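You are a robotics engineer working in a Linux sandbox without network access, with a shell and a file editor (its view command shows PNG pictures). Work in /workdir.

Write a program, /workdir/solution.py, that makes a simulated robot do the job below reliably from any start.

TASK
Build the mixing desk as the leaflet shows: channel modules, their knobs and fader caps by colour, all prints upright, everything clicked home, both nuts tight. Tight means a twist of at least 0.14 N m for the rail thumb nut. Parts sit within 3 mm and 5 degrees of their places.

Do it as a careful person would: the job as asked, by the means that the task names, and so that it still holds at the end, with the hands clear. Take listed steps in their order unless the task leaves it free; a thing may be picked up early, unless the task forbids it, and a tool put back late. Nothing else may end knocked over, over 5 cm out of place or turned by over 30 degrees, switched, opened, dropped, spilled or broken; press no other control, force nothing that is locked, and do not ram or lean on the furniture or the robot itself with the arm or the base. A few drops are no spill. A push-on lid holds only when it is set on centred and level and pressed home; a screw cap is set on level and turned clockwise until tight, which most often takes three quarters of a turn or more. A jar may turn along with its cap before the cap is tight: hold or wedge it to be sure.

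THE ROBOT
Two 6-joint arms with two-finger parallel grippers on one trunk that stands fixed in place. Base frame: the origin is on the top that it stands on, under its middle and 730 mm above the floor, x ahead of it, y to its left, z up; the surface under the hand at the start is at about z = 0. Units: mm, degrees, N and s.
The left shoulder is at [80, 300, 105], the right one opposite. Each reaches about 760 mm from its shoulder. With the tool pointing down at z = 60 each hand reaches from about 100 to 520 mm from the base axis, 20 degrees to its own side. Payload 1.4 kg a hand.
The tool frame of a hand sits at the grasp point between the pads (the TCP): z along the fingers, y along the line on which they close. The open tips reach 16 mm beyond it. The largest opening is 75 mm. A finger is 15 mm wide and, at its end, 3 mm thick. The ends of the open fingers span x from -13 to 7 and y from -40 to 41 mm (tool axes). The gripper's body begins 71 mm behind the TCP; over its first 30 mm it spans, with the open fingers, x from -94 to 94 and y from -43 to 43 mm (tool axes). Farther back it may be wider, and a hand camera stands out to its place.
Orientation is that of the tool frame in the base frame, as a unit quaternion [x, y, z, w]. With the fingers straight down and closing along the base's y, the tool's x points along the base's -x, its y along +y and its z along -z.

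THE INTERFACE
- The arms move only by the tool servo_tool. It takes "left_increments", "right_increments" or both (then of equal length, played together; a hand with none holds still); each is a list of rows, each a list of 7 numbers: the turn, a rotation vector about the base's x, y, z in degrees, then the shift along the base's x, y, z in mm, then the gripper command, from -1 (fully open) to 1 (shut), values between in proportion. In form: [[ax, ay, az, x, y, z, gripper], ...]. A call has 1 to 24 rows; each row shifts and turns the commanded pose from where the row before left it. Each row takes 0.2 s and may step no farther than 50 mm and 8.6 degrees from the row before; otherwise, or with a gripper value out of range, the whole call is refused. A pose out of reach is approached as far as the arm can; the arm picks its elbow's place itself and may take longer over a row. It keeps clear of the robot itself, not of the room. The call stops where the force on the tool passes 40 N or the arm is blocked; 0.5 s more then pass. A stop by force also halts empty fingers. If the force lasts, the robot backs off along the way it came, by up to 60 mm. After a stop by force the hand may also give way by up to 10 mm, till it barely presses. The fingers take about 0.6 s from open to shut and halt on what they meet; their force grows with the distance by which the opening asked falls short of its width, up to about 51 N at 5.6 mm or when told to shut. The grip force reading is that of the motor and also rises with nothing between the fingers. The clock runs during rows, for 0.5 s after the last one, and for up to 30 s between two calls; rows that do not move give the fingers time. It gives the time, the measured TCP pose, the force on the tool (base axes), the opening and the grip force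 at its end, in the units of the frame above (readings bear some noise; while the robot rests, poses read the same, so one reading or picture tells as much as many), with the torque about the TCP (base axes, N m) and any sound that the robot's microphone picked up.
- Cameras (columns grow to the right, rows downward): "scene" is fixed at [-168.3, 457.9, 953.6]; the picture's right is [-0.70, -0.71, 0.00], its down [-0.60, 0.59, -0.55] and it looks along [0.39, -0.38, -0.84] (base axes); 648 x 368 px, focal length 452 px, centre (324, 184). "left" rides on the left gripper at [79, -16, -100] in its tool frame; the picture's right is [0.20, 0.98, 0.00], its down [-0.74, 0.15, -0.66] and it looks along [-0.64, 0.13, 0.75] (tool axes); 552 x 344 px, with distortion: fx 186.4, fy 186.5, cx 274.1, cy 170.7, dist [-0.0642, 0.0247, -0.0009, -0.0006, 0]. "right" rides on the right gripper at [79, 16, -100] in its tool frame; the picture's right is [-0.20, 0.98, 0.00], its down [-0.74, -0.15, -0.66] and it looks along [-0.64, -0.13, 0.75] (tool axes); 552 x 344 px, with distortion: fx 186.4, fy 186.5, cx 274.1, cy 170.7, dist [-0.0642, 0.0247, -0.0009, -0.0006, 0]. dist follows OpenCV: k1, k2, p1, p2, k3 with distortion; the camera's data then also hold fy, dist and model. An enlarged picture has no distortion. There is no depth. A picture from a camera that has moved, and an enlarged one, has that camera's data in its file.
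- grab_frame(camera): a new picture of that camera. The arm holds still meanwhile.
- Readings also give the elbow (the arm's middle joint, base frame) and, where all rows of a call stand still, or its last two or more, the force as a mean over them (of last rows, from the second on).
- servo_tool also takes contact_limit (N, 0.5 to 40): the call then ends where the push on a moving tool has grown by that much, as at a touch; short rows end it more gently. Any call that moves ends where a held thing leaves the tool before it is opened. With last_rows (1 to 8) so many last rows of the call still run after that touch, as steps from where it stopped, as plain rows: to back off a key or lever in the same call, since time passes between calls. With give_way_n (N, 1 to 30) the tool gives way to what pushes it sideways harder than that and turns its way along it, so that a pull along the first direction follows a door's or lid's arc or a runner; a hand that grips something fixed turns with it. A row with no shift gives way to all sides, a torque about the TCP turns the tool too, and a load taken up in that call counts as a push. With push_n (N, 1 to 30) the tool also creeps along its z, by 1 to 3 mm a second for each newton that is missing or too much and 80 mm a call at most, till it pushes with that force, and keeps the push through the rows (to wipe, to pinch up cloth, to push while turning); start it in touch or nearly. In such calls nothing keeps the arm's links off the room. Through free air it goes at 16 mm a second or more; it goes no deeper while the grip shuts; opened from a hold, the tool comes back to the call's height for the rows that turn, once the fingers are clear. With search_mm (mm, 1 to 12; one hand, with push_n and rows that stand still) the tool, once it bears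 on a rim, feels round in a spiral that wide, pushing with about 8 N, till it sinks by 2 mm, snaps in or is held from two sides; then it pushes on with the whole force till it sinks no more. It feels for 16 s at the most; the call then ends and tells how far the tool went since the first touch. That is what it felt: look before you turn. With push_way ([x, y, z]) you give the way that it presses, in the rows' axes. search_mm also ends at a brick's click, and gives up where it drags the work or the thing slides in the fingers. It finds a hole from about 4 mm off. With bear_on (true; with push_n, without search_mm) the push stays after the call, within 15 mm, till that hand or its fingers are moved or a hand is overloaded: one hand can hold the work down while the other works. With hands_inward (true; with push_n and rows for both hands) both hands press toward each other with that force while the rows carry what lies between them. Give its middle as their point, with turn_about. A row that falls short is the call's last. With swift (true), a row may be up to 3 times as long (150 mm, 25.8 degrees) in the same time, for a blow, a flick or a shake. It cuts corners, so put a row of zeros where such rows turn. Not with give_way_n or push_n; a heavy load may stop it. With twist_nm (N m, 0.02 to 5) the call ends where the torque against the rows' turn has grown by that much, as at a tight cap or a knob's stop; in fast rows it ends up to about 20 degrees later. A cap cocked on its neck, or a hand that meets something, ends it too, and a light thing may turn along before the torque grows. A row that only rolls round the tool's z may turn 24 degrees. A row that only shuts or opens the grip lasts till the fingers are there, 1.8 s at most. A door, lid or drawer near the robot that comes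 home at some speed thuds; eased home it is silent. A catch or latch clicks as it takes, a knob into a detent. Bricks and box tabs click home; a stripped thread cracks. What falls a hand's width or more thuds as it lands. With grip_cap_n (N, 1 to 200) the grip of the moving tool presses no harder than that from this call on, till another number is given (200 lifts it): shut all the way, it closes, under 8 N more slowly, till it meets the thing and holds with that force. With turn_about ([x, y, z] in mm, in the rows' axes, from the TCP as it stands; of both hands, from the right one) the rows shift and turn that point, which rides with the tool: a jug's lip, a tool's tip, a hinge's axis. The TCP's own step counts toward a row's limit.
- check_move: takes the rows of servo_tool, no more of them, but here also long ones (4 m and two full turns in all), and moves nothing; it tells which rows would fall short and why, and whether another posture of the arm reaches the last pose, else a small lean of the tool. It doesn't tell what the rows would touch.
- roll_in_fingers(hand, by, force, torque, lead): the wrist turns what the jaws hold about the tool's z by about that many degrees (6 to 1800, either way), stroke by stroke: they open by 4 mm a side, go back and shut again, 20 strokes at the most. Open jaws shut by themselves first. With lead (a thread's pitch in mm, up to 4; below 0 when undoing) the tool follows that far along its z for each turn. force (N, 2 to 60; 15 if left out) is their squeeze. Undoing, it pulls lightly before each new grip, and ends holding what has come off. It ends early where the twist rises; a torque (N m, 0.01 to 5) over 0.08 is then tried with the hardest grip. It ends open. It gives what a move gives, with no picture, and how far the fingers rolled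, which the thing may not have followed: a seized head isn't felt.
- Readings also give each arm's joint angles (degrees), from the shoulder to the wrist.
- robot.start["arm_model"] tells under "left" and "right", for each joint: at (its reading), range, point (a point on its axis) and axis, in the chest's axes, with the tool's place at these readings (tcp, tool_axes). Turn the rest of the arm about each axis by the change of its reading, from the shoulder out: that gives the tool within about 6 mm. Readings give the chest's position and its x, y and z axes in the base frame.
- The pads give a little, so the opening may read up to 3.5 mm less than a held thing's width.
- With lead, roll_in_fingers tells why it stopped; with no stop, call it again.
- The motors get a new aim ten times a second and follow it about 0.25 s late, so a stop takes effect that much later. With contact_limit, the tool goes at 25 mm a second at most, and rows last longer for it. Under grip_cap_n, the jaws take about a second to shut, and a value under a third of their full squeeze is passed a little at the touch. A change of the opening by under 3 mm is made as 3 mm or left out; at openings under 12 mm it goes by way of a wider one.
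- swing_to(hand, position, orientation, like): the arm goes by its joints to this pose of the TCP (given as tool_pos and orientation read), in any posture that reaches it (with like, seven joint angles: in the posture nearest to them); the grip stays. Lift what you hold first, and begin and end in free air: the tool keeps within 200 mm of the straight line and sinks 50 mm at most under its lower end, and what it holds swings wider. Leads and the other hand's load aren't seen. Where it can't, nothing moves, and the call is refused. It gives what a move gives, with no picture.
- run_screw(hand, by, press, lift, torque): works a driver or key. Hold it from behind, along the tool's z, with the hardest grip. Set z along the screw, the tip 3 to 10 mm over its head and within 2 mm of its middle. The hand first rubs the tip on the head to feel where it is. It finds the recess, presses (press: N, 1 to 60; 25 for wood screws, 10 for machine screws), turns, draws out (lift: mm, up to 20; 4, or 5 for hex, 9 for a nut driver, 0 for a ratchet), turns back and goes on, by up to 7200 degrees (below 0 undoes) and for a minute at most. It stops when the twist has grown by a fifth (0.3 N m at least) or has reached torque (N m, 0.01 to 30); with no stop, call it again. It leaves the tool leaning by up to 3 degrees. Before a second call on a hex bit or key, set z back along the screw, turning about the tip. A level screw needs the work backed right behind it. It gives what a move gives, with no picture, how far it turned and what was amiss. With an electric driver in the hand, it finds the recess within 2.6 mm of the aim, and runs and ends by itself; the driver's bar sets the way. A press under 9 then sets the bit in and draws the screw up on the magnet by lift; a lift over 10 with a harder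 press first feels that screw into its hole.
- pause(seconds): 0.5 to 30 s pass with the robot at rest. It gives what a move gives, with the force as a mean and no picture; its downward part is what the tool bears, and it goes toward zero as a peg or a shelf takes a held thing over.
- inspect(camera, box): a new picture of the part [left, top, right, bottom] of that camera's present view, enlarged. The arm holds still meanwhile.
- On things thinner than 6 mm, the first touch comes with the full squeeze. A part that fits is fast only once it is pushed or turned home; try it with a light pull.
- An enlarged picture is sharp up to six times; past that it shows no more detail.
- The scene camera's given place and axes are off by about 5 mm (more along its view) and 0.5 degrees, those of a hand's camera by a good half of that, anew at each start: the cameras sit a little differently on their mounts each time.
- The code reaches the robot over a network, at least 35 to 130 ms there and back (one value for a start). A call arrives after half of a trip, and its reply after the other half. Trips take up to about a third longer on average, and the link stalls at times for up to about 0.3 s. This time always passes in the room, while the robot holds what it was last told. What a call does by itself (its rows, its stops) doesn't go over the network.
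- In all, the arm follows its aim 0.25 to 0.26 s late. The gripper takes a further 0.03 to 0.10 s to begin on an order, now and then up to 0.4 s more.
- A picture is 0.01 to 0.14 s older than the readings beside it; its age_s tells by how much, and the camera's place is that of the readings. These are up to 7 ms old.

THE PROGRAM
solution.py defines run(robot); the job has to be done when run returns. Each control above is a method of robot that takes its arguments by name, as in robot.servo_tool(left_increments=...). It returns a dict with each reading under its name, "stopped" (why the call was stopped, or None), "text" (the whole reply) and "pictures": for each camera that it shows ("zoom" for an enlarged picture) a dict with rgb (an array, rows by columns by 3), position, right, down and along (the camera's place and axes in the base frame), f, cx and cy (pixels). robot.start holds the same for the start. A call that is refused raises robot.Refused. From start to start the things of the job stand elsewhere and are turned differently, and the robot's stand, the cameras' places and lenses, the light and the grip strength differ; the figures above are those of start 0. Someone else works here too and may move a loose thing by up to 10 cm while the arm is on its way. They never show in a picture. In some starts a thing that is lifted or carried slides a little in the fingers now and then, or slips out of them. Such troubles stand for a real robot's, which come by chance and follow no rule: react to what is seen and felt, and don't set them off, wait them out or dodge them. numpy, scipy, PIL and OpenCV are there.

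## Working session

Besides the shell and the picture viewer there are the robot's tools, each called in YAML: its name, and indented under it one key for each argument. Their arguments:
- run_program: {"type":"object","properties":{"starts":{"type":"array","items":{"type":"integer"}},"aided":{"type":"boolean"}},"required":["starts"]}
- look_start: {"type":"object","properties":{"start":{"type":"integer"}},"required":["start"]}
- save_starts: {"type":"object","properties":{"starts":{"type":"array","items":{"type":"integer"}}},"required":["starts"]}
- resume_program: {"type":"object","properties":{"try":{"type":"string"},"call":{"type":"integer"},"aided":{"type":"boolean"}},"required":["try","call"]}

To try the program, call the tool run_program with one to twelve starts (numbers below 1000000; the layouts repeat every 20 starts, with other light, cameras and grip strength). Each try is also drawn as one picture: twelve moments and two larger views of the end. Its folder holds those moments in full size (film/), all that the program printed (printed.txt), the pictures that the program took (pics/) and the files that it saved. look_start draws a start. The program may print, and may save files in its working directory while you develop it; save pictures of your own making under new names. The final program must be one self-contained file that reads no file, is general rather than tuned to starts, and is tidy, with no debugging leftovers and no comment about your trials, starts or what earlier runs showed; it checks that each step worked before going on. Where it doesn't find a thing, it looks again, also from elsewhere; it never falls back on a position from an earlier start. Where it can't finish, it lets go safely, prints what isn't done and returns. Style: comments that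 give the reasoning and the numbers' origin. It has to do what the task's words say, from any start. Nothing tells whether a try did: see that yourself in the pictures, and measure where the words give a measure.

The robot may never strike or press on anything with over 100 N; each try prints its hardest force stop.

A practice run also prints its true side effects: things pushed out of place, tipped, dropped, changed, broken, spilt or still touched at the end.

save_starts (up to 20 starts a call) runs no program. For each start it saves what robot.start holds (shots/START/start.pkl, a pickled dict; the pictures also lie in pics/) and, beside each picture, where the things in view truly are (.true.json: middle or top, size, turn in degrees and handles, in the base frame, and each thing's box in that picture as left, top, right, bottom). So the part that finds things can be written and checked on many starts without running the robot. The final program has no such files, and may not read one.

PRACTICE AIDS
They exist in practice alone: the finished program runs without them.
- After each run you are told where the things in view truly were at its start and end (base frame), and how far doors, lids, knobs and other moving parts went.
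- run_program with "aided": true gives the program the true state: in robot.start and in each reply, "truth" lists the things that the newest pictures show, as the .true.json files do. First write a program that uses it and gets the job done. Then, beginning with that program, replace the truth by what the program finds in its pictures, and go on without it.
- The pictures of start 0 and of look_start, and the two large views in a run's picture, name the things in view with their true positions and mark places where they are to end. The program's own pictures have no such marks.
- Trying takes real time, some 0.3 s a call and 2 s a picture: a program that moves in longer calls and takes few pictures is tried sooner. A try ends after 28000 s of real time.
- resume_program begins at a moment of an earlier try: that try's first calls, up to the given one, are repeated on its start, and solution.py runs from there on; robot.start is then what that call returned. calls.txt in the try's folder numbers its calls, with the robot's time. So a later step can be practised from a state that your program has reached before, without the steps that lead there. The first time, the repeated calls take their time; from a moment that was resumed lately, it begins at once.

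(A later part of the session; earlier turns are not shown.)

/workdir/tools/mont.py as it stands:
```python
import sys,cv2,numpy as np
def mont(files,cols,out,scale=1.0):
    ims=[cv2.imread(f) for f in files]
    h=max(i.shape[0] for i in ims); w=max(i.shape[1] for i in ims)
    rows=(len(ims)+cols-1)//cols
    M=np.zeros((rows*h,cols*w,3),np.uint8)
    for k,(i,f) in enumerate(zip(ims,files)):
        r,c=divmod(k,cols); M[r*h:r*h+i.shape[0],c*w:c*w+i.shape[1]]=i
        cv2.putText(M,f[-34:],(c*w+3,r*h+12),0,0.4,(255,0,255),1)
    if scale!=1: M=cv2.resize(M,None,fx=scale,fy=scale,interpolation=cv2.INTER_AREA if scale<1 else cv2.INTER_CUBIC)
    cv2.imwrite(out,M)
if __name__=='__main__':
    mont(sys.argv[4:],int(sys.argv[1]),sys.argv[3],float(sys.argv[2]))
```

View /workdir/view/c.png

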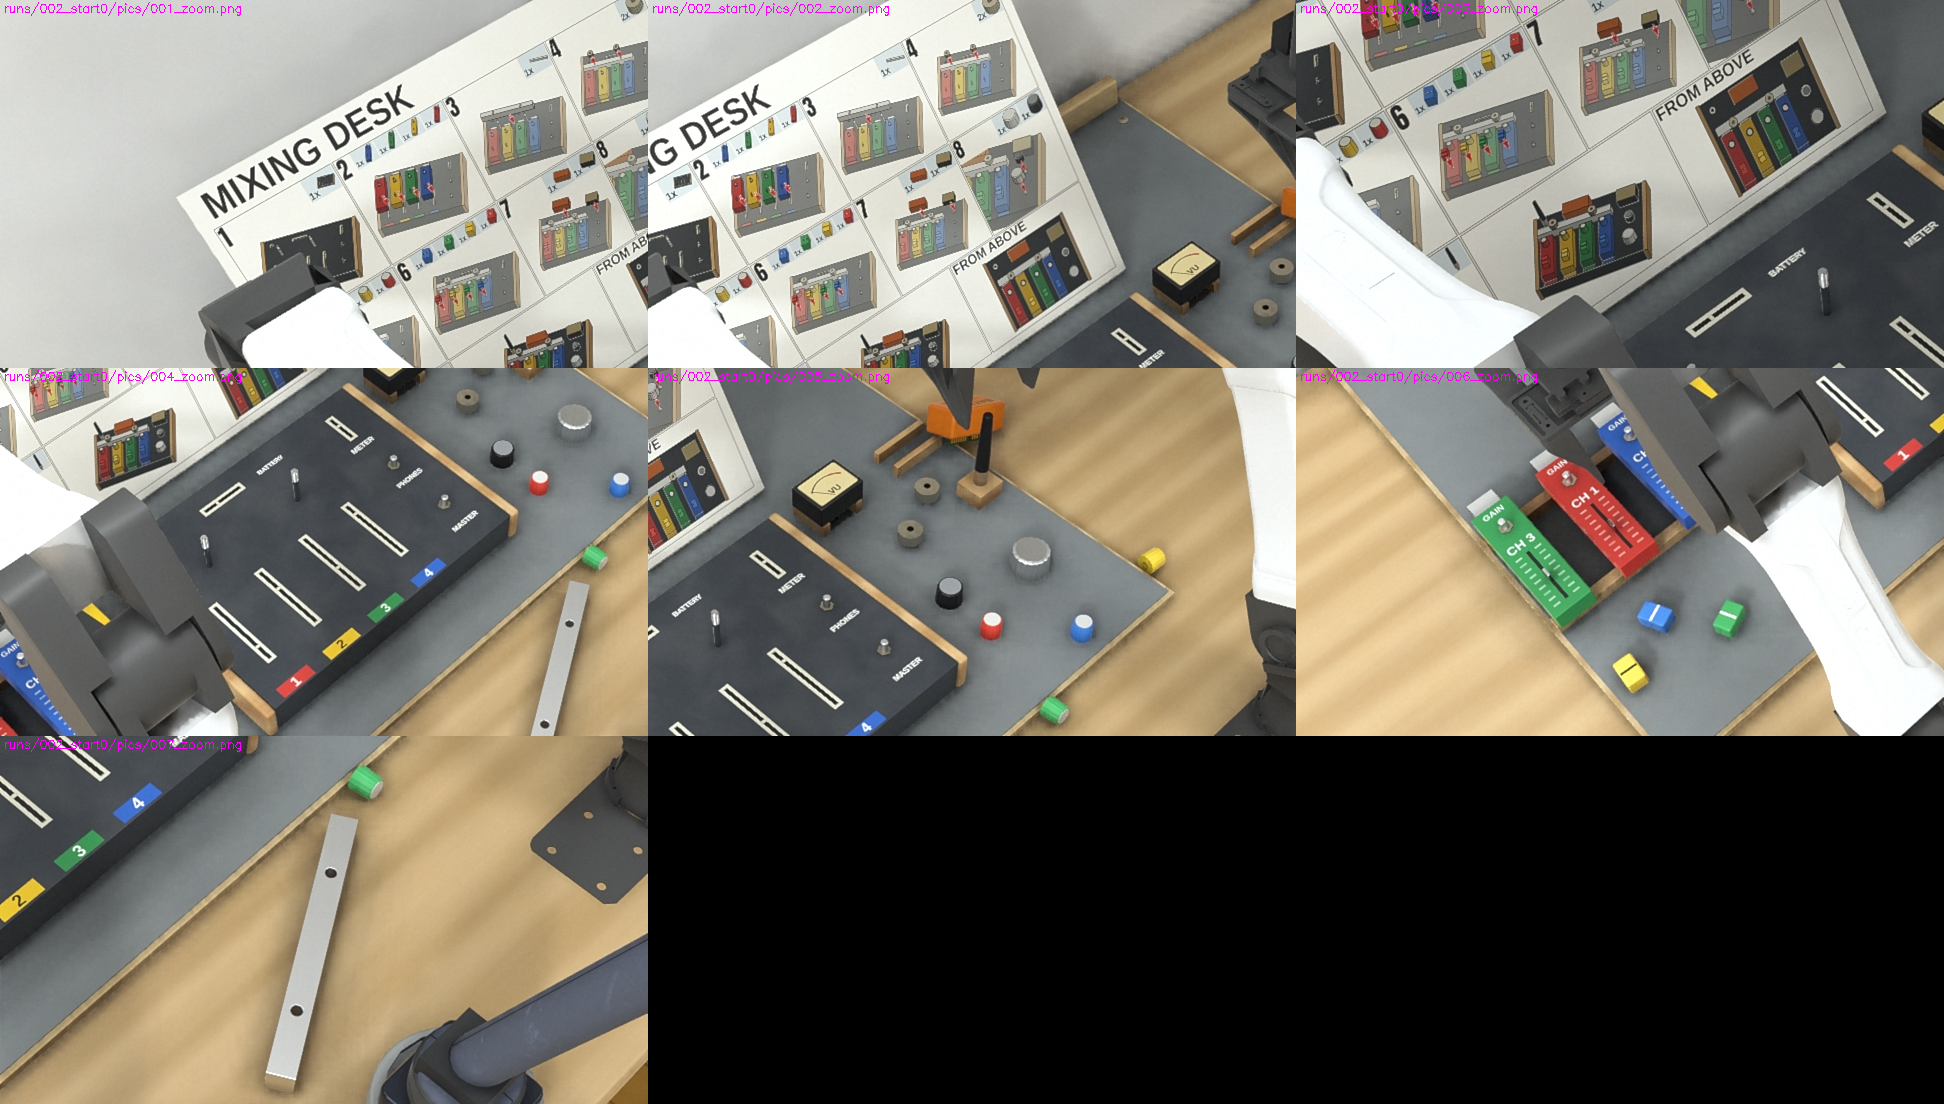

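View /workdir/view/b.png

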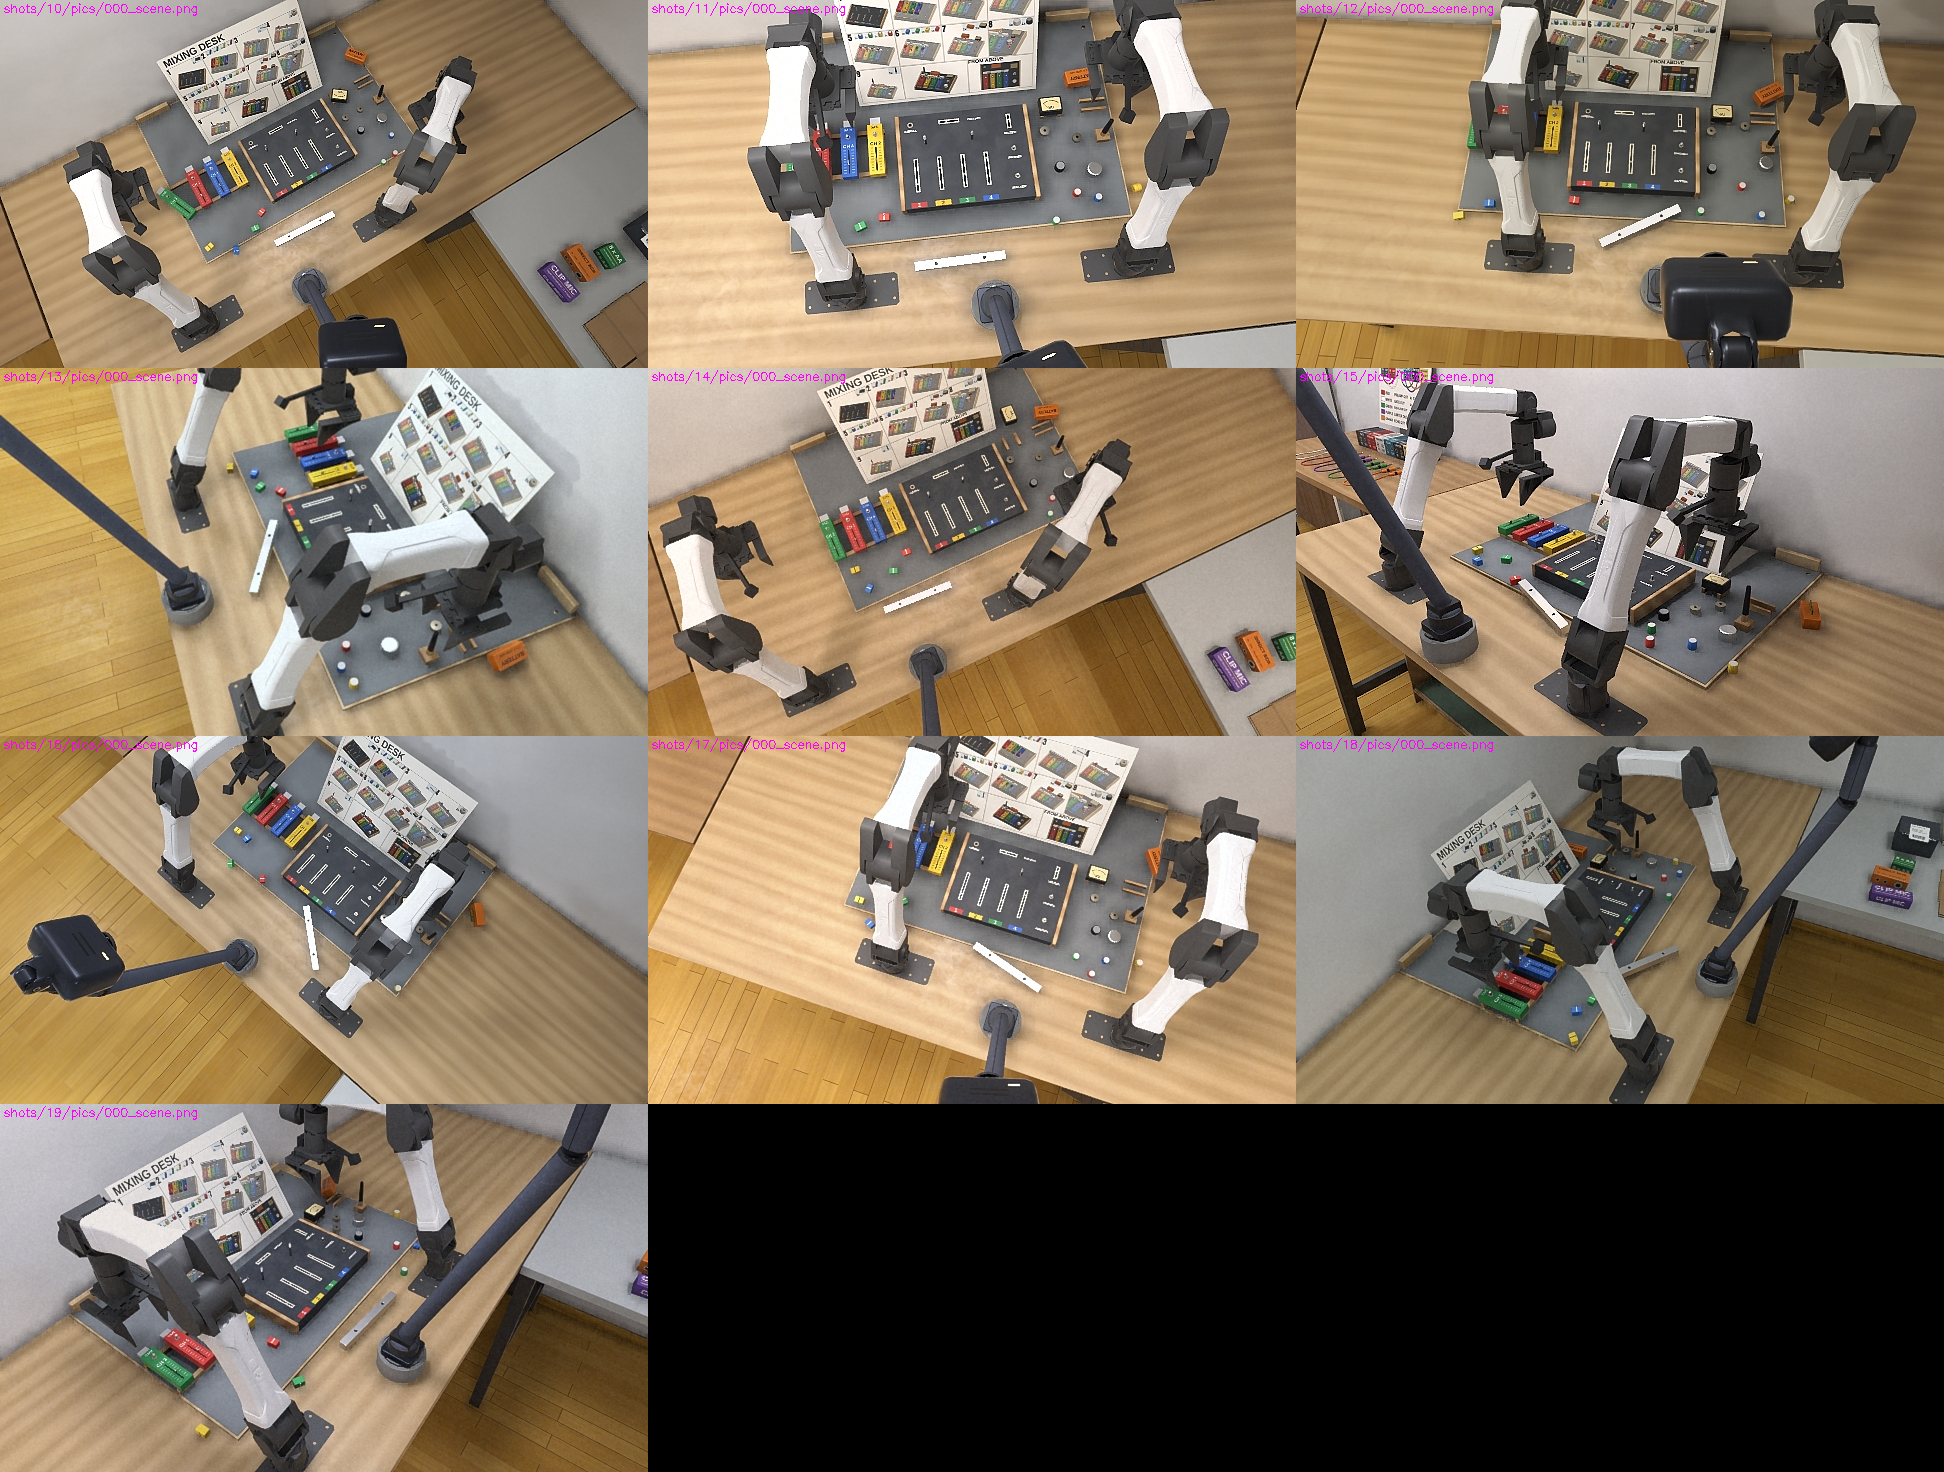

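```bash
cd /workdir; cat > tools/tab.py <<'E'
import json,collections,pickle
D=collections.defaultdict(list)
for s in range(20):
    seen={}
    for c in ('scene','left','right'):
        for t in json.load(open(f'shots/{s}/pics/000_{c}.true.json'))['things']:
            seen[(t['name'],tuple(t['centre']))]=t
    for (n,c),t in seen.items(): D[n].append((s,t))
    d=pickle.load(open(f'shots/{s}/start.pkl','rb'))
    print(s,len(seen),d['left_tool_pos'],d['left_orientation'],d['right_tool_pos'],d['right_orientation'])
for n,l in sorted(D.items()):
    print(n,l[0][1]['size'],set(k for s,t in l for k in t))
    print('  '+'; '.join(f"{s}:{t['centre'][0]:.0f},{t['centre'][1]:.0f},{t['centre'][2]:.0f} y{t['yaw']:.0f}"+(f" T{t['tilt']}" if t['tilt'] else '') for s,t in l))
E
python3 tools/tab.py
```

```text
0 16 [399.3, 297.7, 115.4] [-0.001, 1.0, -0.001, 0.003] [398.1, -298.2, 130.9] [0.001, 1.0, 0.002, 0.001]
1 16 [396.7, 297.7, 132.3] [-0.001, 1.0, -0.002, -0.003] [398.4, -297.9, 130.9] [0.001, 1.0, 0.002, 0.001]
2 16 [398.0, 298.0, 135.9] [-0.001, 1.0, -0.001, -0.001] [396.9, -297.7, 131.5] [0.005, 1.0, 0.001, -0.002]
3 16 [397.8, 297.6, 131.9] [-0.001, 1.0, -0.002, -0.001] [398.8, -298.2, 130.9] [0.0, 1.0, 0.001, 0.002]
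4 16 [396.8, 297.5, 133.6] [-0.001, 1.0, -0.002, -0.002] [397.1, -298.0, 131.5] [0.001, 1.0, 0.002, -0.002]
5 16 [398.7, 297.6, 125.5] [-0.001, 1.0, -0.002, 0.002] [398.8, -298.0, 131.0] [0.002, 1.0, 0.002, 0.002]
6 16 [399.9, 297.6, 116.3] [-0.001, 1.0, -0.002, 0.003] [398.0, -298.1, 131.0] [0.001, 1.0, 0.002, 0.0]
7 16 [398.0, 297.4, 131.4] [-0.001, 1.0, -0.002, 0.0] [398.4, -298.1, 131.0] [0.005, 1.0, 0.001, 0.001]
8 16 [398.6, 297.3, 128.6] [-0.001, 1.0, -0.002, 0.002] [398.7, -298.2, 130.8] [0.001, 1.0, 0.001, 0.002]
9 16 [399.5, 297.6, 119.9] [-0.001, 1.0, -0.002, 0.003] [397.9, -297.9, 130.8] [0.001, 1.0, 0.002, -0.001]
10 16 [399.3, 297.6, 114.8] [-0.001, 1.0, -0.002, 0.003] [179.7, -531.9, 131.2] [0.002, 1.0, -0.004, -0.002]
11 16 [398.3, 298.0, 129.1] [-0.001, 1.0, -0.001, 0.001] [397.1, -297.9, 129.6] [0.002, 1.0, 0.002, -0.005]
12 16 [399.0, 297.7, 123.5] [-0.001, 1.0, -0.002, 0.002] [397.9, -297.9, 130.8] [0.0, 1.0, 0.002, 0.0]
13 16 [398.9, 297.7, 120.2] [-0.001, 1.0, -0.002, 0.002] [397.2, -297.7, 131.2] [0.002, 1.0, 0.001, -0.002]
14 16 [398.7, 297.7, 121.4] [0.0, 1.0, -0.002, 0.002] [157.8, -539.0, 130.7] [0.0, 1.0, -0.003, -0.003]
15 16 [398.9, 298.1, 123.1] [-0.001, 1.0, -0.002, 0.002] [399.0, -297.7, 130.7] [0.001, 1.0, 0.002, 0.002]
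16 16 [398.7, 297.6, 128.5] [-0.001, 1.0, -0.002, 0.002] [399.0, -297.9, 130.8] [0.002, 1.0, 0.002, 0.002]
17 16 [398.8, 297.8, 123.5] [-0.001, 1.0, -0.002, 0.002] [399.4, -298.2, 130.8] [0.001, 1.0, 0.001, 0.003]
18 16 [398.2, 297.7, 134.0] [-0.001, 1.0, -0.002, 0.0] [398.1, -298.2, 130.8] [0.001, 1.0, 0.001, -0.001]
19 16 [397.5, 297.4, 131.8] [0.0, 1.0, -0.001, 0.0] [398.2, -298.1, 131.1] [0.001, 1.0, 0.001, 0.001]
blue channel knob [18.0, 18.0, 17.0] {'name', 'foot_top_z', 'size', 'box', 'yaw', 'tilt', 'centre'}
  0:234,-235,19 y102; 1:273,-360,19 y-90; 2:273,-360,19 y-90; 3:189,-354,9 y90 T87; 4:197,-248,9 y-170; 5:295,-260,19 y99; 6:273,-360,19 y-90; 7:215,-178,19 y-142; 8:224,-327,19 y48; 9:228,-149,19 y101; 10:273,-460,19 y-90; 11:207,-258,19 y10; 12:180,-220,19 y-1; 13:236,-257,19 y134; 14:221,-532,19 y-149; 15:282,-354,19 y-88; 17:223,-210,19 y-90; 18:238,-353,19 y-72; 19:145,-349,9 y-77 T90
blue channel module [34.0, 142.0, 43.0] {'name', 'foot_top_z', 'size', 'box', 'yaw', 'tilt', 'centre'}
  0:429,285,34 y-90; 1:429,185,34 y-90; 2:429,185,34 y-90; 3:429,185,34 y-90; 4:429,285,34 y-90; 5:429,285,34 y-90; 6:429,185,34 y-90; 7:379,335,34 y-90; 8:429,185,34 y-90; 9:429,385,34 y-90; 10:429,85,34 y-90; 11:379,285,34 y-90; 12:379,335,34 y-90; 13:429,285,34 y-90; 14:429,-15,34 y-90; 15:429,185,34 y-90; 16:429,185,34 y-90; 17:379,335,34 y-90; 18:429,185,34 y-90; 19:379,185,34 y-90
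blue fader cap [16.0, 24.0, 16.0] {'name', 'foot_top_z', 'size', 'yaw', 'tilt', 'centre'}
  0:317,365,18 y115; 1:254,230,18 y15; 3:233,289,18 y-107; 4:219,365,18 y-142; 6:256,249,18 y-27; 7:213,404,18 y34; 8:293,246,18 y-100; 9:229,415,18 y38; 10:200,135,15 y-114 T33; 12:175,404,18 y6; 13:240,316,18 y-39; 14:253,68,18 y45; 15:225,232,18 y-4; 16:293,246,18 y-100; 17:133,394,8 y153; 18:258,242,18 y-54
green channel knob [18.0, 18.0, 17.0] {'name', 'foot_top_z', 'size', 'box', 'yaw', 'tilt', 'centre'}
  0:198,-160,9 y-89 T87; 1:239,-225,19 y147; 2:233,-232,19 y2; 3:233,-263,19 y-116; 4:166,-165,9 y117 T180; 5:196,-113,9 y46; 7:142,-71,9 y-89 T90; 8:227,-210,19 y117; 10:210,-388,19 y-79; 11:165,-156,19 y11; 12:182,-82,19 y80; 14:234,-486,19 y59; 15:273,-266,19 y-90; 17:210,-136,19 y8; 18:225,-236,19 y-67; 19:126,-245,9 y44
green channel module [34.0, 142.0, 43.0] {'name', 'foot_top_z', 'size', 'yaw', 'tilt', 'centre'}
  0:429,407,34 y-90; 1:429,307,34 y-90; 2:429,307,34 y-90; 3:406,335,26 y90 T94; 4:429,407,34 y-90; 5:429,407,34 y-90; 6:429,307,34 y-90; 7:379,457,34 y-90; 8:421,331,27 y67 T90; 9:407,544,25 y90 T83; 10:416,225,32 y-66 T2; 11:379,407,34 y-90; 12:379,457,34 y-90; 13:429,407,34 y-90; 14:429,107,34 y-90; 15:429,307,34 y-90; 16:429,307,34 y-90; 17:379,457,34 y-90; 18:429,307,34 y-90; 19:379,307,34 y-90
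green fader cap [16.0, 24.0, 16.0] {'name', 'foot_top_z', 'size', 'yaw', 'tilt', 'centre'}
  0:275,325,18 y24; 1:198,205,14 y124 T28; 3:316,174,18 y153; 4:219,239,18 y40; 5:215,300,18 y-166; 6:319,187,18 y85; 7:265,314,18 y37; 8:220,202,18 y-130; 9:308,394,18 y-21; 10:227,56,18 y-5; 11:199,271,18 y21; 13:239,263,18 y121; 14:270,-12,18 y157; 15:277,185,18 y-152; 16:199,229,14 y-55 T29; 17:217,329,18 y131; 18:241,198,18 y178; 19:142,166,8 y30 T90
headphone level knob [24.0, 24.0, 17.0] {'name', 'foot_top_z', 'size', 'box', 'yaw', 'tilt', 'centre'}
  2:353,-263,19 y92; 16:329,-259,19 y-142
level meter module [52.0, 38.0, 33.0] {'name', 'foot_top_z', 'size', 'box', 'yaw', 'tilt', 'centre'}
  0:483,-183,29 y-90; 1:521,-320,27 y66; 2:483,-283,29 y-90; 3:483,-283,29 y-90; 4:483,-183,29 y-90; 5:483,-183,29 y-90; 6:496,-275,29 y-55; 7:477,-148,25 y173 T23; 8:483,-283,29 y-90; 9:483,-83,29 y-90; 10:471,-384,29 y52; 11:433,-183,29 y-90; 12:433,-133,29 y-90; 13:533,-196,27 y-179; 14:557,-508,27 y-5; 15:483,-283,29 y-90; 16:448,-282,25 y-135 T23; 17:433,-133,29 y-90; 18:483,-283,29 y-90; 19:433,-283,29 y-90
module clamp rail [196.0, 18.0, 20.0] {'name', 'foot_top_z', 'size', 'yaw', 'tilt', 'centre'}
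  0:138,-37,10 y-60; 1:145,-44,10 y-80; 2:139,-117,10 y104; 3:139,-91,10 y-69; 4:171,12,9 y77 T90; 5:169,7,16 y58 T6; 6:162,-61,16 y-43 T5; 7:129,89,17 y-122 T7; 8:179,-20,10 y89; 9:193,60,10 y-87; 10:152,-71,10 y-93; 11:101,62,10 y91; 12:140,55,18 y117 T8; 13:183,52,17 y59 T7; 14:174,-44,10 y87; 15:194,-40,17 y-105 T12; 16:180,-123,17 y-131 T6; 17:132,22,16 y73 T9; 18:177,30,17 y58 T6; 19:113,-58,10 y86
plug-in battery pack [70.0, 34.0, 37.0] {'name', 'foot_top_z', 'size', 'box', 'yaw', 'tilt', 'centre'}
  0:464,-342,24 y83 T28; 2:380,-340,29 y89; 5:538,-280,27 y67 T90; 6:557,-390,29 y-65; 8:477,-356,30 y-91 T6; 9:558,-136,29 y130; 11:498,-264,29 y96; 12:495,-252,29 y121; 13:542,-351,16 y-176 T33; 16:563,-466,17 y43 T90; 17:515,-272,29 y31; 18:578,-301,29 y2; 19:474,-413,26 y-58 T35
rail thumb nut [22.0, 22.0, 15.0] {'name', 'foot_top_z', 'size', 'box', 'yaw', 'tilt', 'centre'}
  0:408,-210,18 y174; 0:433,-258,18 y-13; 1:403,-275,18 y-90; 1:403,-335,18 y-90; 2:403,-275,18 y-90; 2:430,-328,18 y130; 3:403,-275,18 y-90; 3:403,-335,18 y-90; 4:403,-175,18 y-90; 4:438,-238,18 y-120; 5:416,-157,18 y-133; 5:383,-250,18 y156; 6:429,-272,18 y-176; 6:426,-361,18 y29; 7:395,-122,18 y128; 7:388,-164,18 y160; 8:403,-275,18 y-90; 8:432,-326,18 y-94; 9:403,-75,18 y-90; 9:380,-115,18 y-83; 10:400,-364,18 y-2; 10:402,-422,18 y32; 11:377,-163,18 y-122; 11:353,-235,18 y-90; 12:389,-109,18 y86; 12:407,-192,18 y155; 13:423,-161,18 y-57; 13:446,-246,18 y179; 14:431,-453,18 y-161; 14:403,-535,18 y-90; 15:384,-294,18 y-144; 15:428,-327,18 y129; 16:370,-254,18 y0; 16:411,-359,18 y-135; 17:374,-144,18 y-105; 17:343,-203,18 y41; 18:431,-278,18 y159; 18:439,-387,18 y110; 19:353,-275,18 y-90; 19:379,-312,18 y178
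red channel knob [18.0, 18.0, 17.0] {'name', 'foot_top_z', 'size', 'box', 'yaw', 'tilt', 'centre'}
  0:289,-183,19 y35; 1:228,-273,19 y116; 2:195,-301,9 y89 T90; 3:273,-313,19 y-90; 4:248,-195,19 y155; 5:266,-191,19 y-59; 6:231,-308,19 y-78; 7:161,-160,19 y45; 8:299,-307,19 y109; 9:193,-121,9 y94 T90; 10:216,-436,19 y-135; 11:223,-213,19 y-90; 12:249,-179,19 y60; 13:262,-219,19 y-86; 14:273,-513,19 y-90; 15:237,-290,19 y31; 17:179,-184,19 y78; 18:273,-313,19 y-90; 19:186,-309,19 y67
red channel module [34.0, 142.0, 43.0] {'name', 'foot_top_z', 'size', 'yaw', 'tilt', 'centre'}
  0:429,346,34 y-90; 1:429,246,34 y-90; 2:429,246,34 y-90; 3:429,246,34 y-90; 4:429,346,34 y-90; 5:429,346,34 y-90; 6:429,246,34 y-90; 7:379,396,34 y-90; 8:429,246,34 y-90; 9:429,446,34 y-90; 10:429,146,34 y-90; 11:379,346,34 y-90; 12:379,396,34 y-90; 13:429,346,34 y-90; 14:429,46,34 y-90; 15:429,246,34 y-90; 16:429,246,34 y-90; 17:379,396,34 y-90; 18:429,246,34 y-90; 19:379,246,34 y-90
red fader cap [16.0, 24.0, 16.0] {'name', 'foot_top_z', 'size', 'yaw', 'tilt', 'centre'}
  1:199,68,14 y-101 T42; 2:231,37,18 y164; 3:271,114,18 y-17; 4:193,178,8 y-108; 5:210,202,18 y55; 6:189,156,8 y7; 7:148,211,14 y-75 T37; 8:211,148,18 y-174; 9:322,308,18 y113; 10:261,17,18 y21; 11:214,218,18 y177; 12:193,209,18 y174; 13:281,229,18 y-146; 14:304,-66,18 y179; 15:224,85,18 y64; 16:224,116,18 y-49; 19:243,124,18 y-82
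stub aerial [13.0, 13.0, 91.0] {'name', 'foot_top_z', 'size', 'box', 'yaw', 'tilt', 'centre'}
  2:403,-395,59 y-90; 11:353,-295,59 y-90; 16:403,-395,59 y-90
yellow channel knob [18.0, 18.0, 17.0] {'name', 'foot_top_z', 'size', 'box', 'yaw', 'tilt', 'centre'}
  0:244,-344,9 y-7 T90; 1:268,-391,19 y6; 2:222,-402,19 y175; 3:213,-411,19 y47; 4:207,-339,9 y155; 5:295,-303,19 y83; 6:223,-395,19 y41; 7:165,-257,19 y-20; 9:239,-198,19 y-88; 10:217,-520,19 y133; 11:222,-352,9 y5 T87; 12:226,-293,9 y161; 13:245,-295,19 y100; 14:244,-627,19 y-152; 15:283,-439,9 y40; 16:230,-416,19 y82; 17:245,-294,9 y-76; 18:273,-407,19 y-90; 19:253,-428,19 y-62
yellow channel module [34.0, 142.0, 43.0] {'name', 'foot_top_z', 'size', 'box', 'yaw', 'tilt', 'centre'}
  0:429,224,34 y-90; 1:429,124,34 y-90; 2:429,124,34 y-90; 3:429,124,34 y-90; 4:429,224,34 y-90; 5:429,224,34 y-90; 6:429,124,34 y-90; 7:379,274,34 y-90; 8:429,124,34 y-90; 9:429,324,34 y-90; 10:429,24,34 y-90; 11:379,224,34 y-90; 12:379,274,34 y-90; 13:429,224,34 y-90; 14:429,-76,34 y-90; 15:429,124,34 y-90; 16:429,124,34 y-90; 17:379,274,34 y-90; 18:429,124,34 y-90; 19:379,124,34 y-90
yellow fader cap [16.0, 24.0, 16.0] {'name', 'foot_top_z', 'size', 'yaw', 'tilt', 'centre'}
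  0:293,407,18 y-95; 1:237,294,18 y124; 3:293,307,18 y-95; 4:221,407,18 y133; 5:199,419,14 y-127 T30; 6:319,322,18 y51; 7:244,488,14 y-26 T32; 8:257,320,18 y175; 9:199,466,14 y43 T30; 10:246,198,18 y-165; 12:145,473,8 y29 T90; 13:190,370,8 y163; 14:317,84,18 y176; 15:262,283,18 y-94; 16:295,287,18 y4; 17:182,439,18 y1; 18:227,311,18 y50; 19:223,355,8 y-86 T90
```

look_start:
  start: 11

```text
time_s: 0.0
left_tool_pos: [398.3, 298.0, 129.1]
left_orientation: [-0.001, 1.0, -0.001, 0.001]
left_ft_force: [-0.5, 0.0, 0.6]
left_torque: [0.01, 0.01, -0.01]
left_opening: 74.9
left_grip_force: 0.1
left_joint angles: [0.2, 24.8, 0.0, 73.3, 81.7, 89.9, 0.3]
left_elbow: [191.1, 299.1, 345.0]
right_tool_pos: [397.1, -297.9, 129.6]
right_orientation: [0.002, 1.0, 0.002, -0.005]
right_ft_force: [0.8, -0.3, -0.1]
right_torque: [0.0, 0.02, -0.01]
right_opening: 74.9
right_grip_force: 0.1
right_joint angles: [0.2, 25.3, 0.0, 72.6, 82.7, 89.8, 0.4]
right_elbow: [193.0, -299.1, 343.9]
chest position: [0.2, 0.0, 105.1]
chest axes: [[1.0, 0.0, 0.0], [0.0, 1.0, 0.0], [0.0, 0.0, 1.0]]
pictures: runs/003_start11/pics/000_scene.png, runs/003_start11/pics/000_right.png, runs/003_start11/pics/000_left.png
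```

```bash
cd /workdir; cat > solution.py <<'E'
import os,sys,numpy as np
def show(r,h):
    print(r['time_s'],r['stopped'],r[h+'_tool_pos'],r[h+'_orientation'],r[h+'_ft_force'],r[h+'_joint angles'],list(r['pictures']) )
def run(robot):
    print(os.getcwd(),__file__,os.path.exists('/workdir/tools/mont.py'),sys.version)
    z=[0,0,0,0,0,0,-1]
    r=robot.servo_tool(right_increments=[z]); print(r['text']); show(r,'right')
    r=robot.servo_tool(right_increments=[z]*3); show(r,'right')
    r=robot.servo_tool(right_increments=[z]*3); show(r,'right')
    r=robot.servo_tool(right_increments=[[0,0,0,0,0,20,-1]]*3); show(r,'right')
    for i in range(6):
        r=robot.servo_tool(right_increments=[[0,0,0,0,1,0,-1]]); show(r,'right')
    for i in range(6):
        r=robot.servo_tool(right_increments=[[0,0,0,0,0,1,-1]]); show(r,'right')
    for i in range(6):
        r=robot.servo_tool(right_increments=[[0,0,0,0,0,-2,-1]]); show(r,'right')
    r=robot.servo_tool(right_increments=[[0,0,0,-8,30,0,-1]]*10); show(r,'right')
    r=robot.pause(seconds=1); print(r['text'])
    r=robot.grab_frame(camera='right'); print(r['text']); print(r.keys()); print(r['truth'])
    for box in ([0,0,276,172],[276,0,552,172],[0,172,276,344],[276,172,552,344],[138,0,414,172],[138,86,414,258]):
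        r=robot.inspect(camera='right',box=box)
    r=robot.check_move(right_increments=[[0,0,0,0,400,0,-1]]); print(r['text'])
    r=robot.servo_tool(right_increments=[[0,0,0,8,-30,0,-1]]*10); show(r,'right')
    for y in (-5,45):
      for x in (190,270,330):
        r=robot.inspect(camera='scene',box=[x,y+5,x+108,y+66])
E
```

```text
(no output)
```

run_program:
  starts: [11]
  aided: true

```text
start 11: the program ran to its end; ended at 25 s after 39 calls; force stops 0; side effects: none; picture: runs/004_start11/film.png
truly, at the start (base frame, mm): module clamp rail middle [101.0, 62.0, 10.0], turned 91.0 degrees; red channel module middle [379.0, 346.0, 34.0], turned -90.0 degrees; red channel knob middle [223.0, -213.0, 19.0], turned -90.0 degrees; red fader cap middle [214.0, 218.0, 18.0], turned 177.0 degrees; green channel module middle [379.0, 407.0, 34.0], turned -90.0 degrees; yellow channel module middle [379.0, 224.0, 34.0], turned -90.0 degrees; green channel knob middle [165.0, -156.0, 19.0], turned 11.0 degrees; green fader cap middle [199.0, 271.0, 18.0], turned 21.0 degrees; blue channel module middle [379.0, 285.0, 34.0], turned -90.0 degrees; blue channel knob middle [207.0, -258.0, 19.0], turned 10.0 degrees; yellow channel knob middle [222.0, -352.0, 9.0], turned 5.0 degrees; rail thumb nut middle [377.0, -163.0, 18.0], turned -122.0 degrees; rail thumb nut middle [353.0, -235.0, 18.0], turned -90.0 degrees; level meter module middle [433.0, -183.0, 29.0], turned -90.0 degrees; plug-in battery pack middle [498.0, -264.0, 29.0], turned 96.0 degrees; stub aerial middle [353.0, -295.0, 59.0], turned -90.0 degrees
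truly, at the end (base frame, mm): module clamp rail middle [101.0, 62.0, 10.0], turned 91.0 degrees; red channel module middle [379.0, 346.0, 34.0], turned -90.0 degrees; red channel knob middle [223.0, -213.0, 19.0], turned -90.0 degrees; red fader cap middle [214.0, 218.0, 18.0], turned 177.0 degrees; green channel module middle [379.0, 407.0, 34.0], turned -90.0 degrees; yellow channel module middle [379.0, 224.0, 34.0], turned -90.0 degrees; green channel knob middle [165.0, -156.0, 19.0], turned 11.0 degrees; green fader cap middle [199.0, 271.0, 18.0], turned 21.0 degrees; blue channel module middle [379.0, 285.0, 34.0], turned -90.0 degrees; blue channel knob middle [207.0, -258.0, 19.0], turned 10.0 degrees; yellow channel knob middle [222.0, -352.0, 9.0], turned 5.0 degrees; rail thumb nut middle [377.0, -163.0, 18.0], turned -122.0 degrees; rail thumb nut middle [353.0, -235.0, 18.0], turned -90.0 degrees; level meter module middle [433.0, -183.0, 29.0], turned -90.0 degrees; plug-in battery pack middle [498.0, -264.0, 29.0], turned 96.0 degrees; stub aerial middle [353.0, -295.0, 59.0], turned -90.0 degrees
'tilt': 0, 'foot_top_z': [0.0, 20.0]}, {'name': 'red channel module', 'centre': [379.0, 346.0, 34.0], 'size': [34.0, 142.0, 43.0], 'yaw': -90.0, 'tilt': 0, 'foot_top_z': [12.0, 55.0]}, {'name': 'red channel knob', 'centre': [223.0, -213.0, 19.0], 'size': [18.0, 18.0, 17.0], 'yaw': -90.0, 'tilt': 0, 'foot_top_z': [10.0, 27.0]}, {'name': 'red fader cap', 'centre': [214.0, 218.0, 18.0], 'size': [16.0, 24.0, 16.0], 'yaw': 177.0, 'tilt': 0, 'foot_top_z': [10.0, 26.0]}, {'name': 'green channel module', 'centre': [379.0, 407.0, 34.0], 'size': [34.0, 142.0, 43.0], 'yaw': -90.0, 'tilt': 0, 'foot_top_z': [12.0, 55.0]}, {'name': 'yellow channel module', 'centre': [379.0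, 224.0, 34.0], 'size': [34.0, 142.0, 43.0], 'yaw': -90.0, 'tilt': 0, 'foot_top_z': [12.0, 55.0]}, {'name': 'green channel knob', 'centre': [165.0, -156.0, 19.0], 'size': [18.0, 18.0, 17.0], 'yaw': 11.0, 'tilt': 0, 'foot_top_z': [10.0, 27.0]}, {'name': 'green fader cap', 'centre': [199.0, 271.0, 18.0], 'size': [16.0, 24.0, 16.0], 'yaw': 21.0, 'tilt': 0, 'foot_top_z': [10.0, 26.0]}, {'name': 'blue channel module', 'centre': [379.0, 285.0, 34.0], 'size': [34.0, 142.0, 43.0], 'yaw': -90.0, 'tilt': 0, 'foot_top_z': [12.0, 55.0]}, {'name': 'blue channel knob', 'centre': [207.0, -258.0, 19.0], 'size': [18.0, 18.0, 17.0], 'yaw': 10.0, 'tilt': 0, 'foot_top_z': [10.0, 27.0]}, {'name': 'yellow channel knob', 'centre': [222.0, -352.0, 9.0], 'size': [18.0, 18.0, 17.0], 'yaw': 5.0, 'tilt': 87, 'foot_top_z': [-3.0, 21.0]}, {'name': 'rail thumb nut', 'centre': [377.0, -163.0, 18.0], 'size': [22.0, 22.0, 15.0], 'yaw': -122.0, 'tilt': 0, 'foot_top_z': [10.0, 25.0]}, {'name': 'rail thumb nut', 'centre': [353.0, -235.0, 18.0], 'size': [22.0, 22.0, 15.0], 'yaw': -90.0, 'tilt': 0, 'foot_top_z': [10.0, 25.0]}, {'name': 'level meter module', 'centre': [433.0, -183.0, 29.0], 'size': [52.0, 38.0, 33.0], 'yaw': -90.0, 'tilt': 0, 'foot_top_z': [12.0, 45.0]}, {'name': 'plug-in battery pack', 'centre': [498.0, -264.0, 29.0], 'size': [70.0, 34.0, 37.0], 'yaw': 96.0, 'tilt': 0, 'foot_top_z': [10.0, 47.0]}, {'name': 'stub aerial', 'centre': [353.0, -295.0, 59.0], 'size': [13.0, 13.0, 91.0], 'yaw': -90.0, 'tilt': 0, 'foot_top_z': [13.0, 104.0]}]
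right hand would fall short: row 1 (row 1: joint 4 at its end (1 is at the shoulder); short by 388.0 mm and 0.0 degrees; no clear posture reaches the last pose from here)
24.7 None [407.8, -344.1, 141.3] [0.004, 1.0, 0.001, 0.001] [-2.9, 1.2, -0.5] [-6.5, 28.4, 0.0, 65.2, 86.2, 89.9, -6.0] []
```

```bash
cd /workdir; cut -c1-400 runs/004_start11/printed.txt; ls runs/004_start11/pics/*.png
```

```text
/workdir/runs/004_start11 solution.py True 3.13.15 (main, Aug  5 2026, 12:25:43) [GCC 15.3.0]
time_s: 0.8
left_tool_pos: [398.3, 297.8, 129.1]
left_orientation: [-0.001, 1.0, -0.001, 0.001]
left_ft_force: [0.0, 1.0, 0.1]
left_mean force: [0.2, -0.03, 0.01]
left_torque: [0.04, -0.01, -0.04]
left_opening: 74.9
left_grip_force: 0.1
left_joint angles: [0.3, 24.8, 0.0, 73.3, 81.7, 89.9, 0.3]
left_elbow: [191.1, 299.1, 345.0]
right_tool_pos: [397.1, -297.8, 129.6]
right_orientation: [0.002, 1.0, 0.002, -0.005]
right_ft_force: [0.7, 1.1, 0.4]
right_mean force: [0.09, 0.14, 0.05]
right_torque: [-0.02, 0.01, 0.0]
right_opening: 74.9
right_grip_force: 0.1
right_joint angles: [0.2, 25.3, 0.0, 72.5, 82.8, 89.8, 0.4]
right_elbow: [193.0, -299.1, 343.9]
right joints allow a turn about the tool's z of: [120.0, -120.0]
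chest position: [0.2, 0.0, 105.1]
chest axes: [[1.0, 0.0, 0.0], [0.0, 1.0, 0.0], [0.0, 0.0, 1.0]]
0.8 None [397.1, -297.8, 129.6] [0.002, 1.0, 0.002, -0.005] [0.7, 1.1, 0.4] [0.2, 25.3, 0.0, 72.5, 82.8, 89.8, 0.4] []
1.9 None [397.1, -297.8, 129.6] [0.002, 1.0, 0.002, -0.005] [1.0, -0.5, -0.3] [0.2, 25.3, 0.0, 72.6, 82.8, 89.8, 0.4] []
3.1 None [397.1, -297.9, 129.6] [0.002, 1.0, 0.002, -0.005] [0.0, -0.1, -1.1] [0.2, 25.3, 0.0, 72.6, 82.8, 89.8, 0.4] []
4.0 None [396.4, -297.7, 151.3] [0.001, 1.0, 0.002, -0.005] [-1.4, -0.4, -0.3] [0.3, 25.9, 0.0, 66.7, 87.9, 89.8, 0.4] []
4.8 None [396.8, -296.9, 151.4] [0.001, 1.0, 0.002, -0.005] [-0.4, -0.8, -0.5] [0.4, 25.9, 0.0, 66.6, 87.9, 89.8, 0.4] []
5.6 None [397.1, -296.3, 151.7] [0.0, 1.0, 0.002, -0.004] [-1.2, -0.9, -0.7] [0.5, 26.0, 0.0, 66.5, 88.0, 89.8, 0.5] []
6.3 None [397.1, -295.8, 151.4] [0.0, 1.0, 0.002, -0.004] [-0.8, -0.1, -0.1] [0.5, 26.0, 0.0, 66.5, 88.0, 89.8, 0.6] []
7.1 None [397.1, -294.7, 151.6] [0.0, 1.0, 0.002, -0.004] [-1.1, -0.3, -0.2] [0.7, 26.1, 0.0, 66.4, 88.1, 89.8, 0.7] []
7.8 None [397.2, -293.5, 151.6] [0.0, 1.0, 0.002, -0.005] [-1.3, -0.4, -1.8] [0.9, 26.1, 0.0, 66.3, 88.2, 89.8, 0.9] []
8.6 None [396.7, -292.7, 151.5] [0.0, 1.0, 0.002, -0.005] [0.5, 0.1, 0.0] [1.0, 26.1, 0.0, 66.5, 88.1, 89.8, 1.0] []
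9.3 None [396.7, -292.0, 151.4] [0.0, 1.0, 0.002, -0.006] [-0.3, -1.0, -0.3] [1.1, 26.1, 0.0, 66.5, 88.1, 89.8, 1.1] []
10.1 None [396.4, -292.1, 151.2] [0.0, 1.0, 0.002, -0.003] [-0.9, 0.6, -0.8] [1.1, 25.6, 0.0, 67.1, 87.6, 89.8, 1.1] []
10.9 None [396.5, -292.1, 151.4] [0.0, 1.0, 0.002, -0.003] [-0.3, -0.4, -0.4] [1.1, 25.6, 0.0, 67.1, 87.6, 89.8, 1.1] []
11.6 None [396.5, -292.1, 151.5] [0.0, 1.0, 0.002, -0.002] [-0.5, -0.4, 0.0] [1.1, 25.6, 0.0, 67.0, 87.6, 89.8, 1.1] []
12.4 None [396.0, -292.0, 152.7] [0.0, 1.0, 0.002, -0.002] [0.4, 0.2, -0.8] [1.1, 25.4, 0.0, 67.0, 87.7, 89.8, 1.1] []
13.1 None [396.4, -292.0, 153.1] [0.0, 1.0, 0.002, -0.001] [0.1, -0.7, -0.8] [1.1, 25.5, 0.0, 66.9, 87.8, 89.8, 1.1] []
13.9 None [396.0, -292.1, 151.9] [0.0, 1.0, 0.002, -0.002] [0.8, 0.0, 0.5] [1.1, 25.5, 0.0, 67.2, 87.6, 89.8, 1.1] []
14.7 None [395.8, -292.0, 149.4] [0.0, 1.0, 0.002, -0.003] [3.2, -0.6, 1.5] [1.1, 25.3, 0.0, 68.0, 86.9, 89.8, 1.1] []
15.4 None [395.2, -292.2, 147.5] [0.0, 1.0, 0.002, -0.003] [-0.1, -0.8, 0.6] [1.1, 25.2, 0.0, 68.6, 86.6, 89.8, 1.1] []
16.2 None [395.9, -291.3, 146.6] [-0.001, 1.0, 0.002, -0.003] [0.4, -0.9, -0.3] [1.2, 25.2, 0.0, 68.7, 86.3, 89.8, 1.2] []
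16.9 None [396.3, -291.5, 145.2] [-0.001, 1.0, 0.002, -0.002] [-0.4, -0.6, 0.6] [1.2, 25.2, 0.0, 69.0, 85.9, 89.8, 1.1] []
17.7 None [396.8, -291.7, 143.0] [-0.001, 1.0, 0.002, -0.002] [1.4, 1.0, 0.9] [1.2, 25.2, 0.0, 69.7, 85.4, 89.8, 1.1] []
20.1 None [328.1, -41.0, 142.1] [0.001, 1.0, 0.008, -0.001] [-0.8, -1.1, -0.7] [39.4, 31.2, 0.0, 60.8, 87.5, 89.3, 39.5] []
time_s: 21.6
left_tool_pos: [398.2, 297.9, 129.1]
left_orientation: [-0.001, 1.0, -0.001, 0.001]
left_ft_force: [0.0, -0.5, 0.2]
left_mean force: [0.08, -0.17, 0.01]
left_torque: [0.01, -0.02, -0.01]
left_opening: 74.9
left_grip_force: 0.0
left_joint angles: [0.2, 24.8, 0.0, 73.3, 81.7, 89.9, 0.3]
left_elbow: [191.1, 299.1, 345.0]
right_tool_pos: [328.2, -41.0, 142.1]
right_orientation: [0.001, 1.0, 0.008, -0.001]
right_ft_force: [-1.9, -1.1, -0.1]
right_mean force: [-1.23, -0.95, -0.6]
right_torque: [-0.01, 0.02, 0.02]
right_opening: 74.9
right_grip_force: 0.1
right_joint angles: [39.4, 31.2, 0.0, 60.8, 87.5, 89.2, 39.5]
right_elbow: [180.9, -200.1, 330.9]
chest position: [0.2, 0.0, 105.1]
chest axes: [[1.0, 0.0, 0.0], [0.0, 1.0, 0.0], [0.0, 0.0, 1.0]]
taken
dict_keys(['stopped', 'text', 'taken', 'truth', 'pictures'])
[{'name': 'module clamp rail', 'centre': [101.0, 62.0, 10.0], 'size': [196.0, 18.0, 20.0], 'yaw': 91.0, 'tilt': 0, 'foot_top_z': [0.0, 20.0]}, {'name': 'red channel module', 'centre': [379.0, 346.0, 34.0], 'size': [34.0, 142.0, 43.0], 'yaw': -90.0, 'tilt': 0, 'foot_top_z': [12.0, 55.0]}, {'name': 'red channel knob', 'centre': [223.0, -213.0, 19.0], 'size': [18.0, 18.0, 17.0], 'yaw': -90.0, 'tilt':
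right hand would fall short: row 1 (row 1: joint 4 at its end (1 is at the shoulder); short by 388.0 mm and 0.0 degrees; no clear posture reaches the last pose from here)
24.7 None [407.8, -344.1, 141.3] [0.004, 1.0, 0.001, 0.001] [-2.9, 1.2, -0.5] [-6.5, 28.4, 0.0, 65.2, 86.2, 89.9, -6.0] []
runs/004_start11/pics/000_left.png
runs/004_start11/pics/000_right.png
runs/004_start11/pics/000_scene.png
runs/004_start11/pics/029_right.png
runs/004_start11/pics/030_zoom.png
runs/004_start11/pics/031_zoom.png
runs/004_start11/pics/032_zoom.png
runs/004_start11/pics/033_zoom.png
runs/004_start11/pics/034_zoom.png
runs/004_start11/pics/035_zoom.png
runs/004_start11/pics/038_zoom.png
runs/004_start11/pics/039_zoom.png
runs/004_start11/pics/040_zoom.png
runs/004_start11/pics/041_zoom.png
runs/004_start11/pics/042_zoom.png
runs/004_start11/pics/043_zoom.png
```

View /workdir/runs/004_start11/film.png

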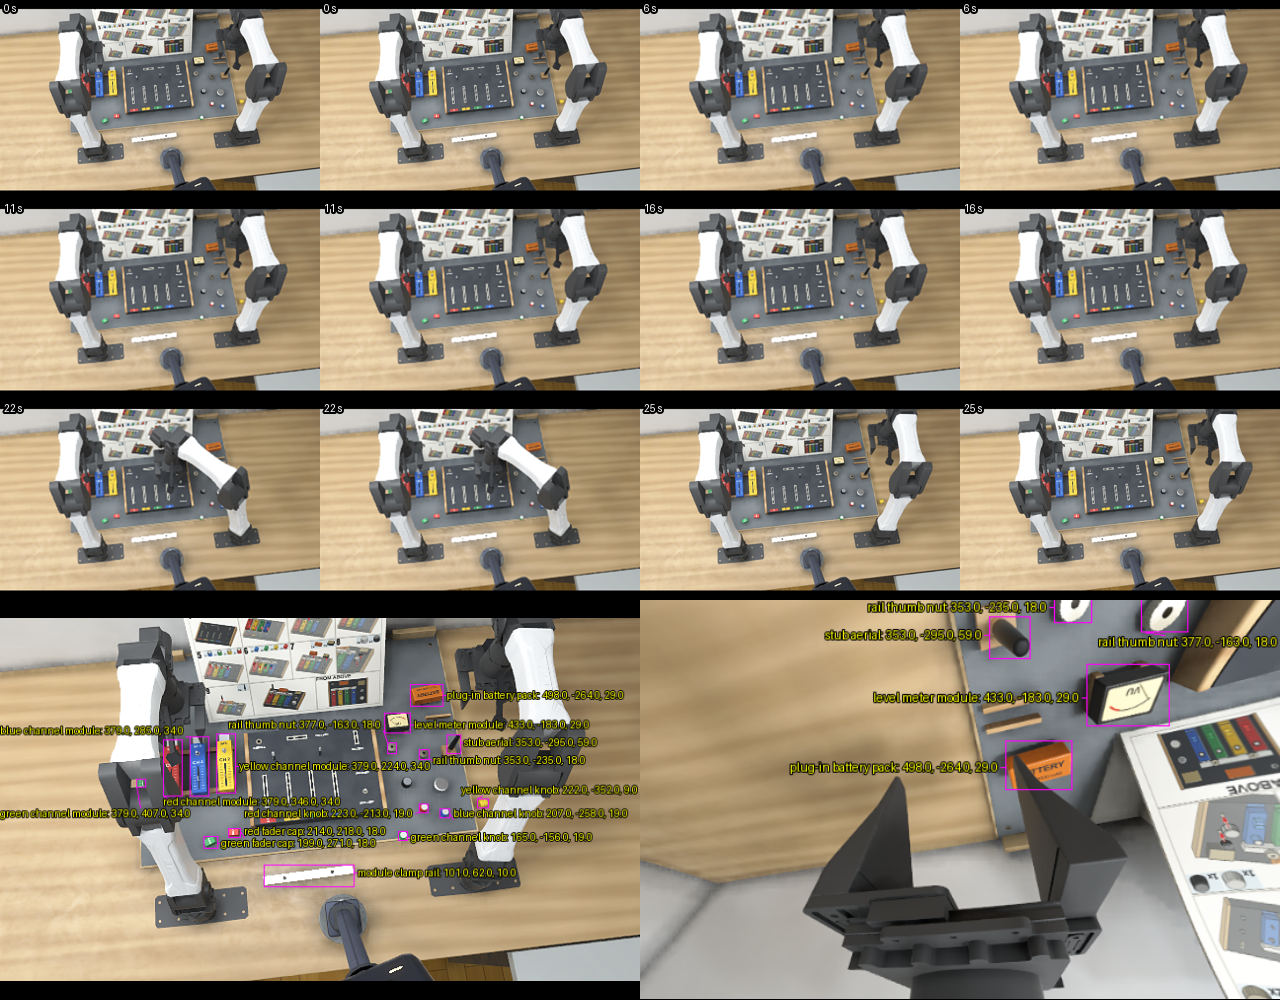

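```bash
cd /workdir; python3 tools/mont.py 3 1 view/a.png runs/004_start11/pics/0{29,30,31,32,33,34,35}*.png;  python3 tools/mont.py 3 1 view/b.png runs/004_start11/pics/0{38,39,40,41,42,43}*.png
```

```text
(no output)
```

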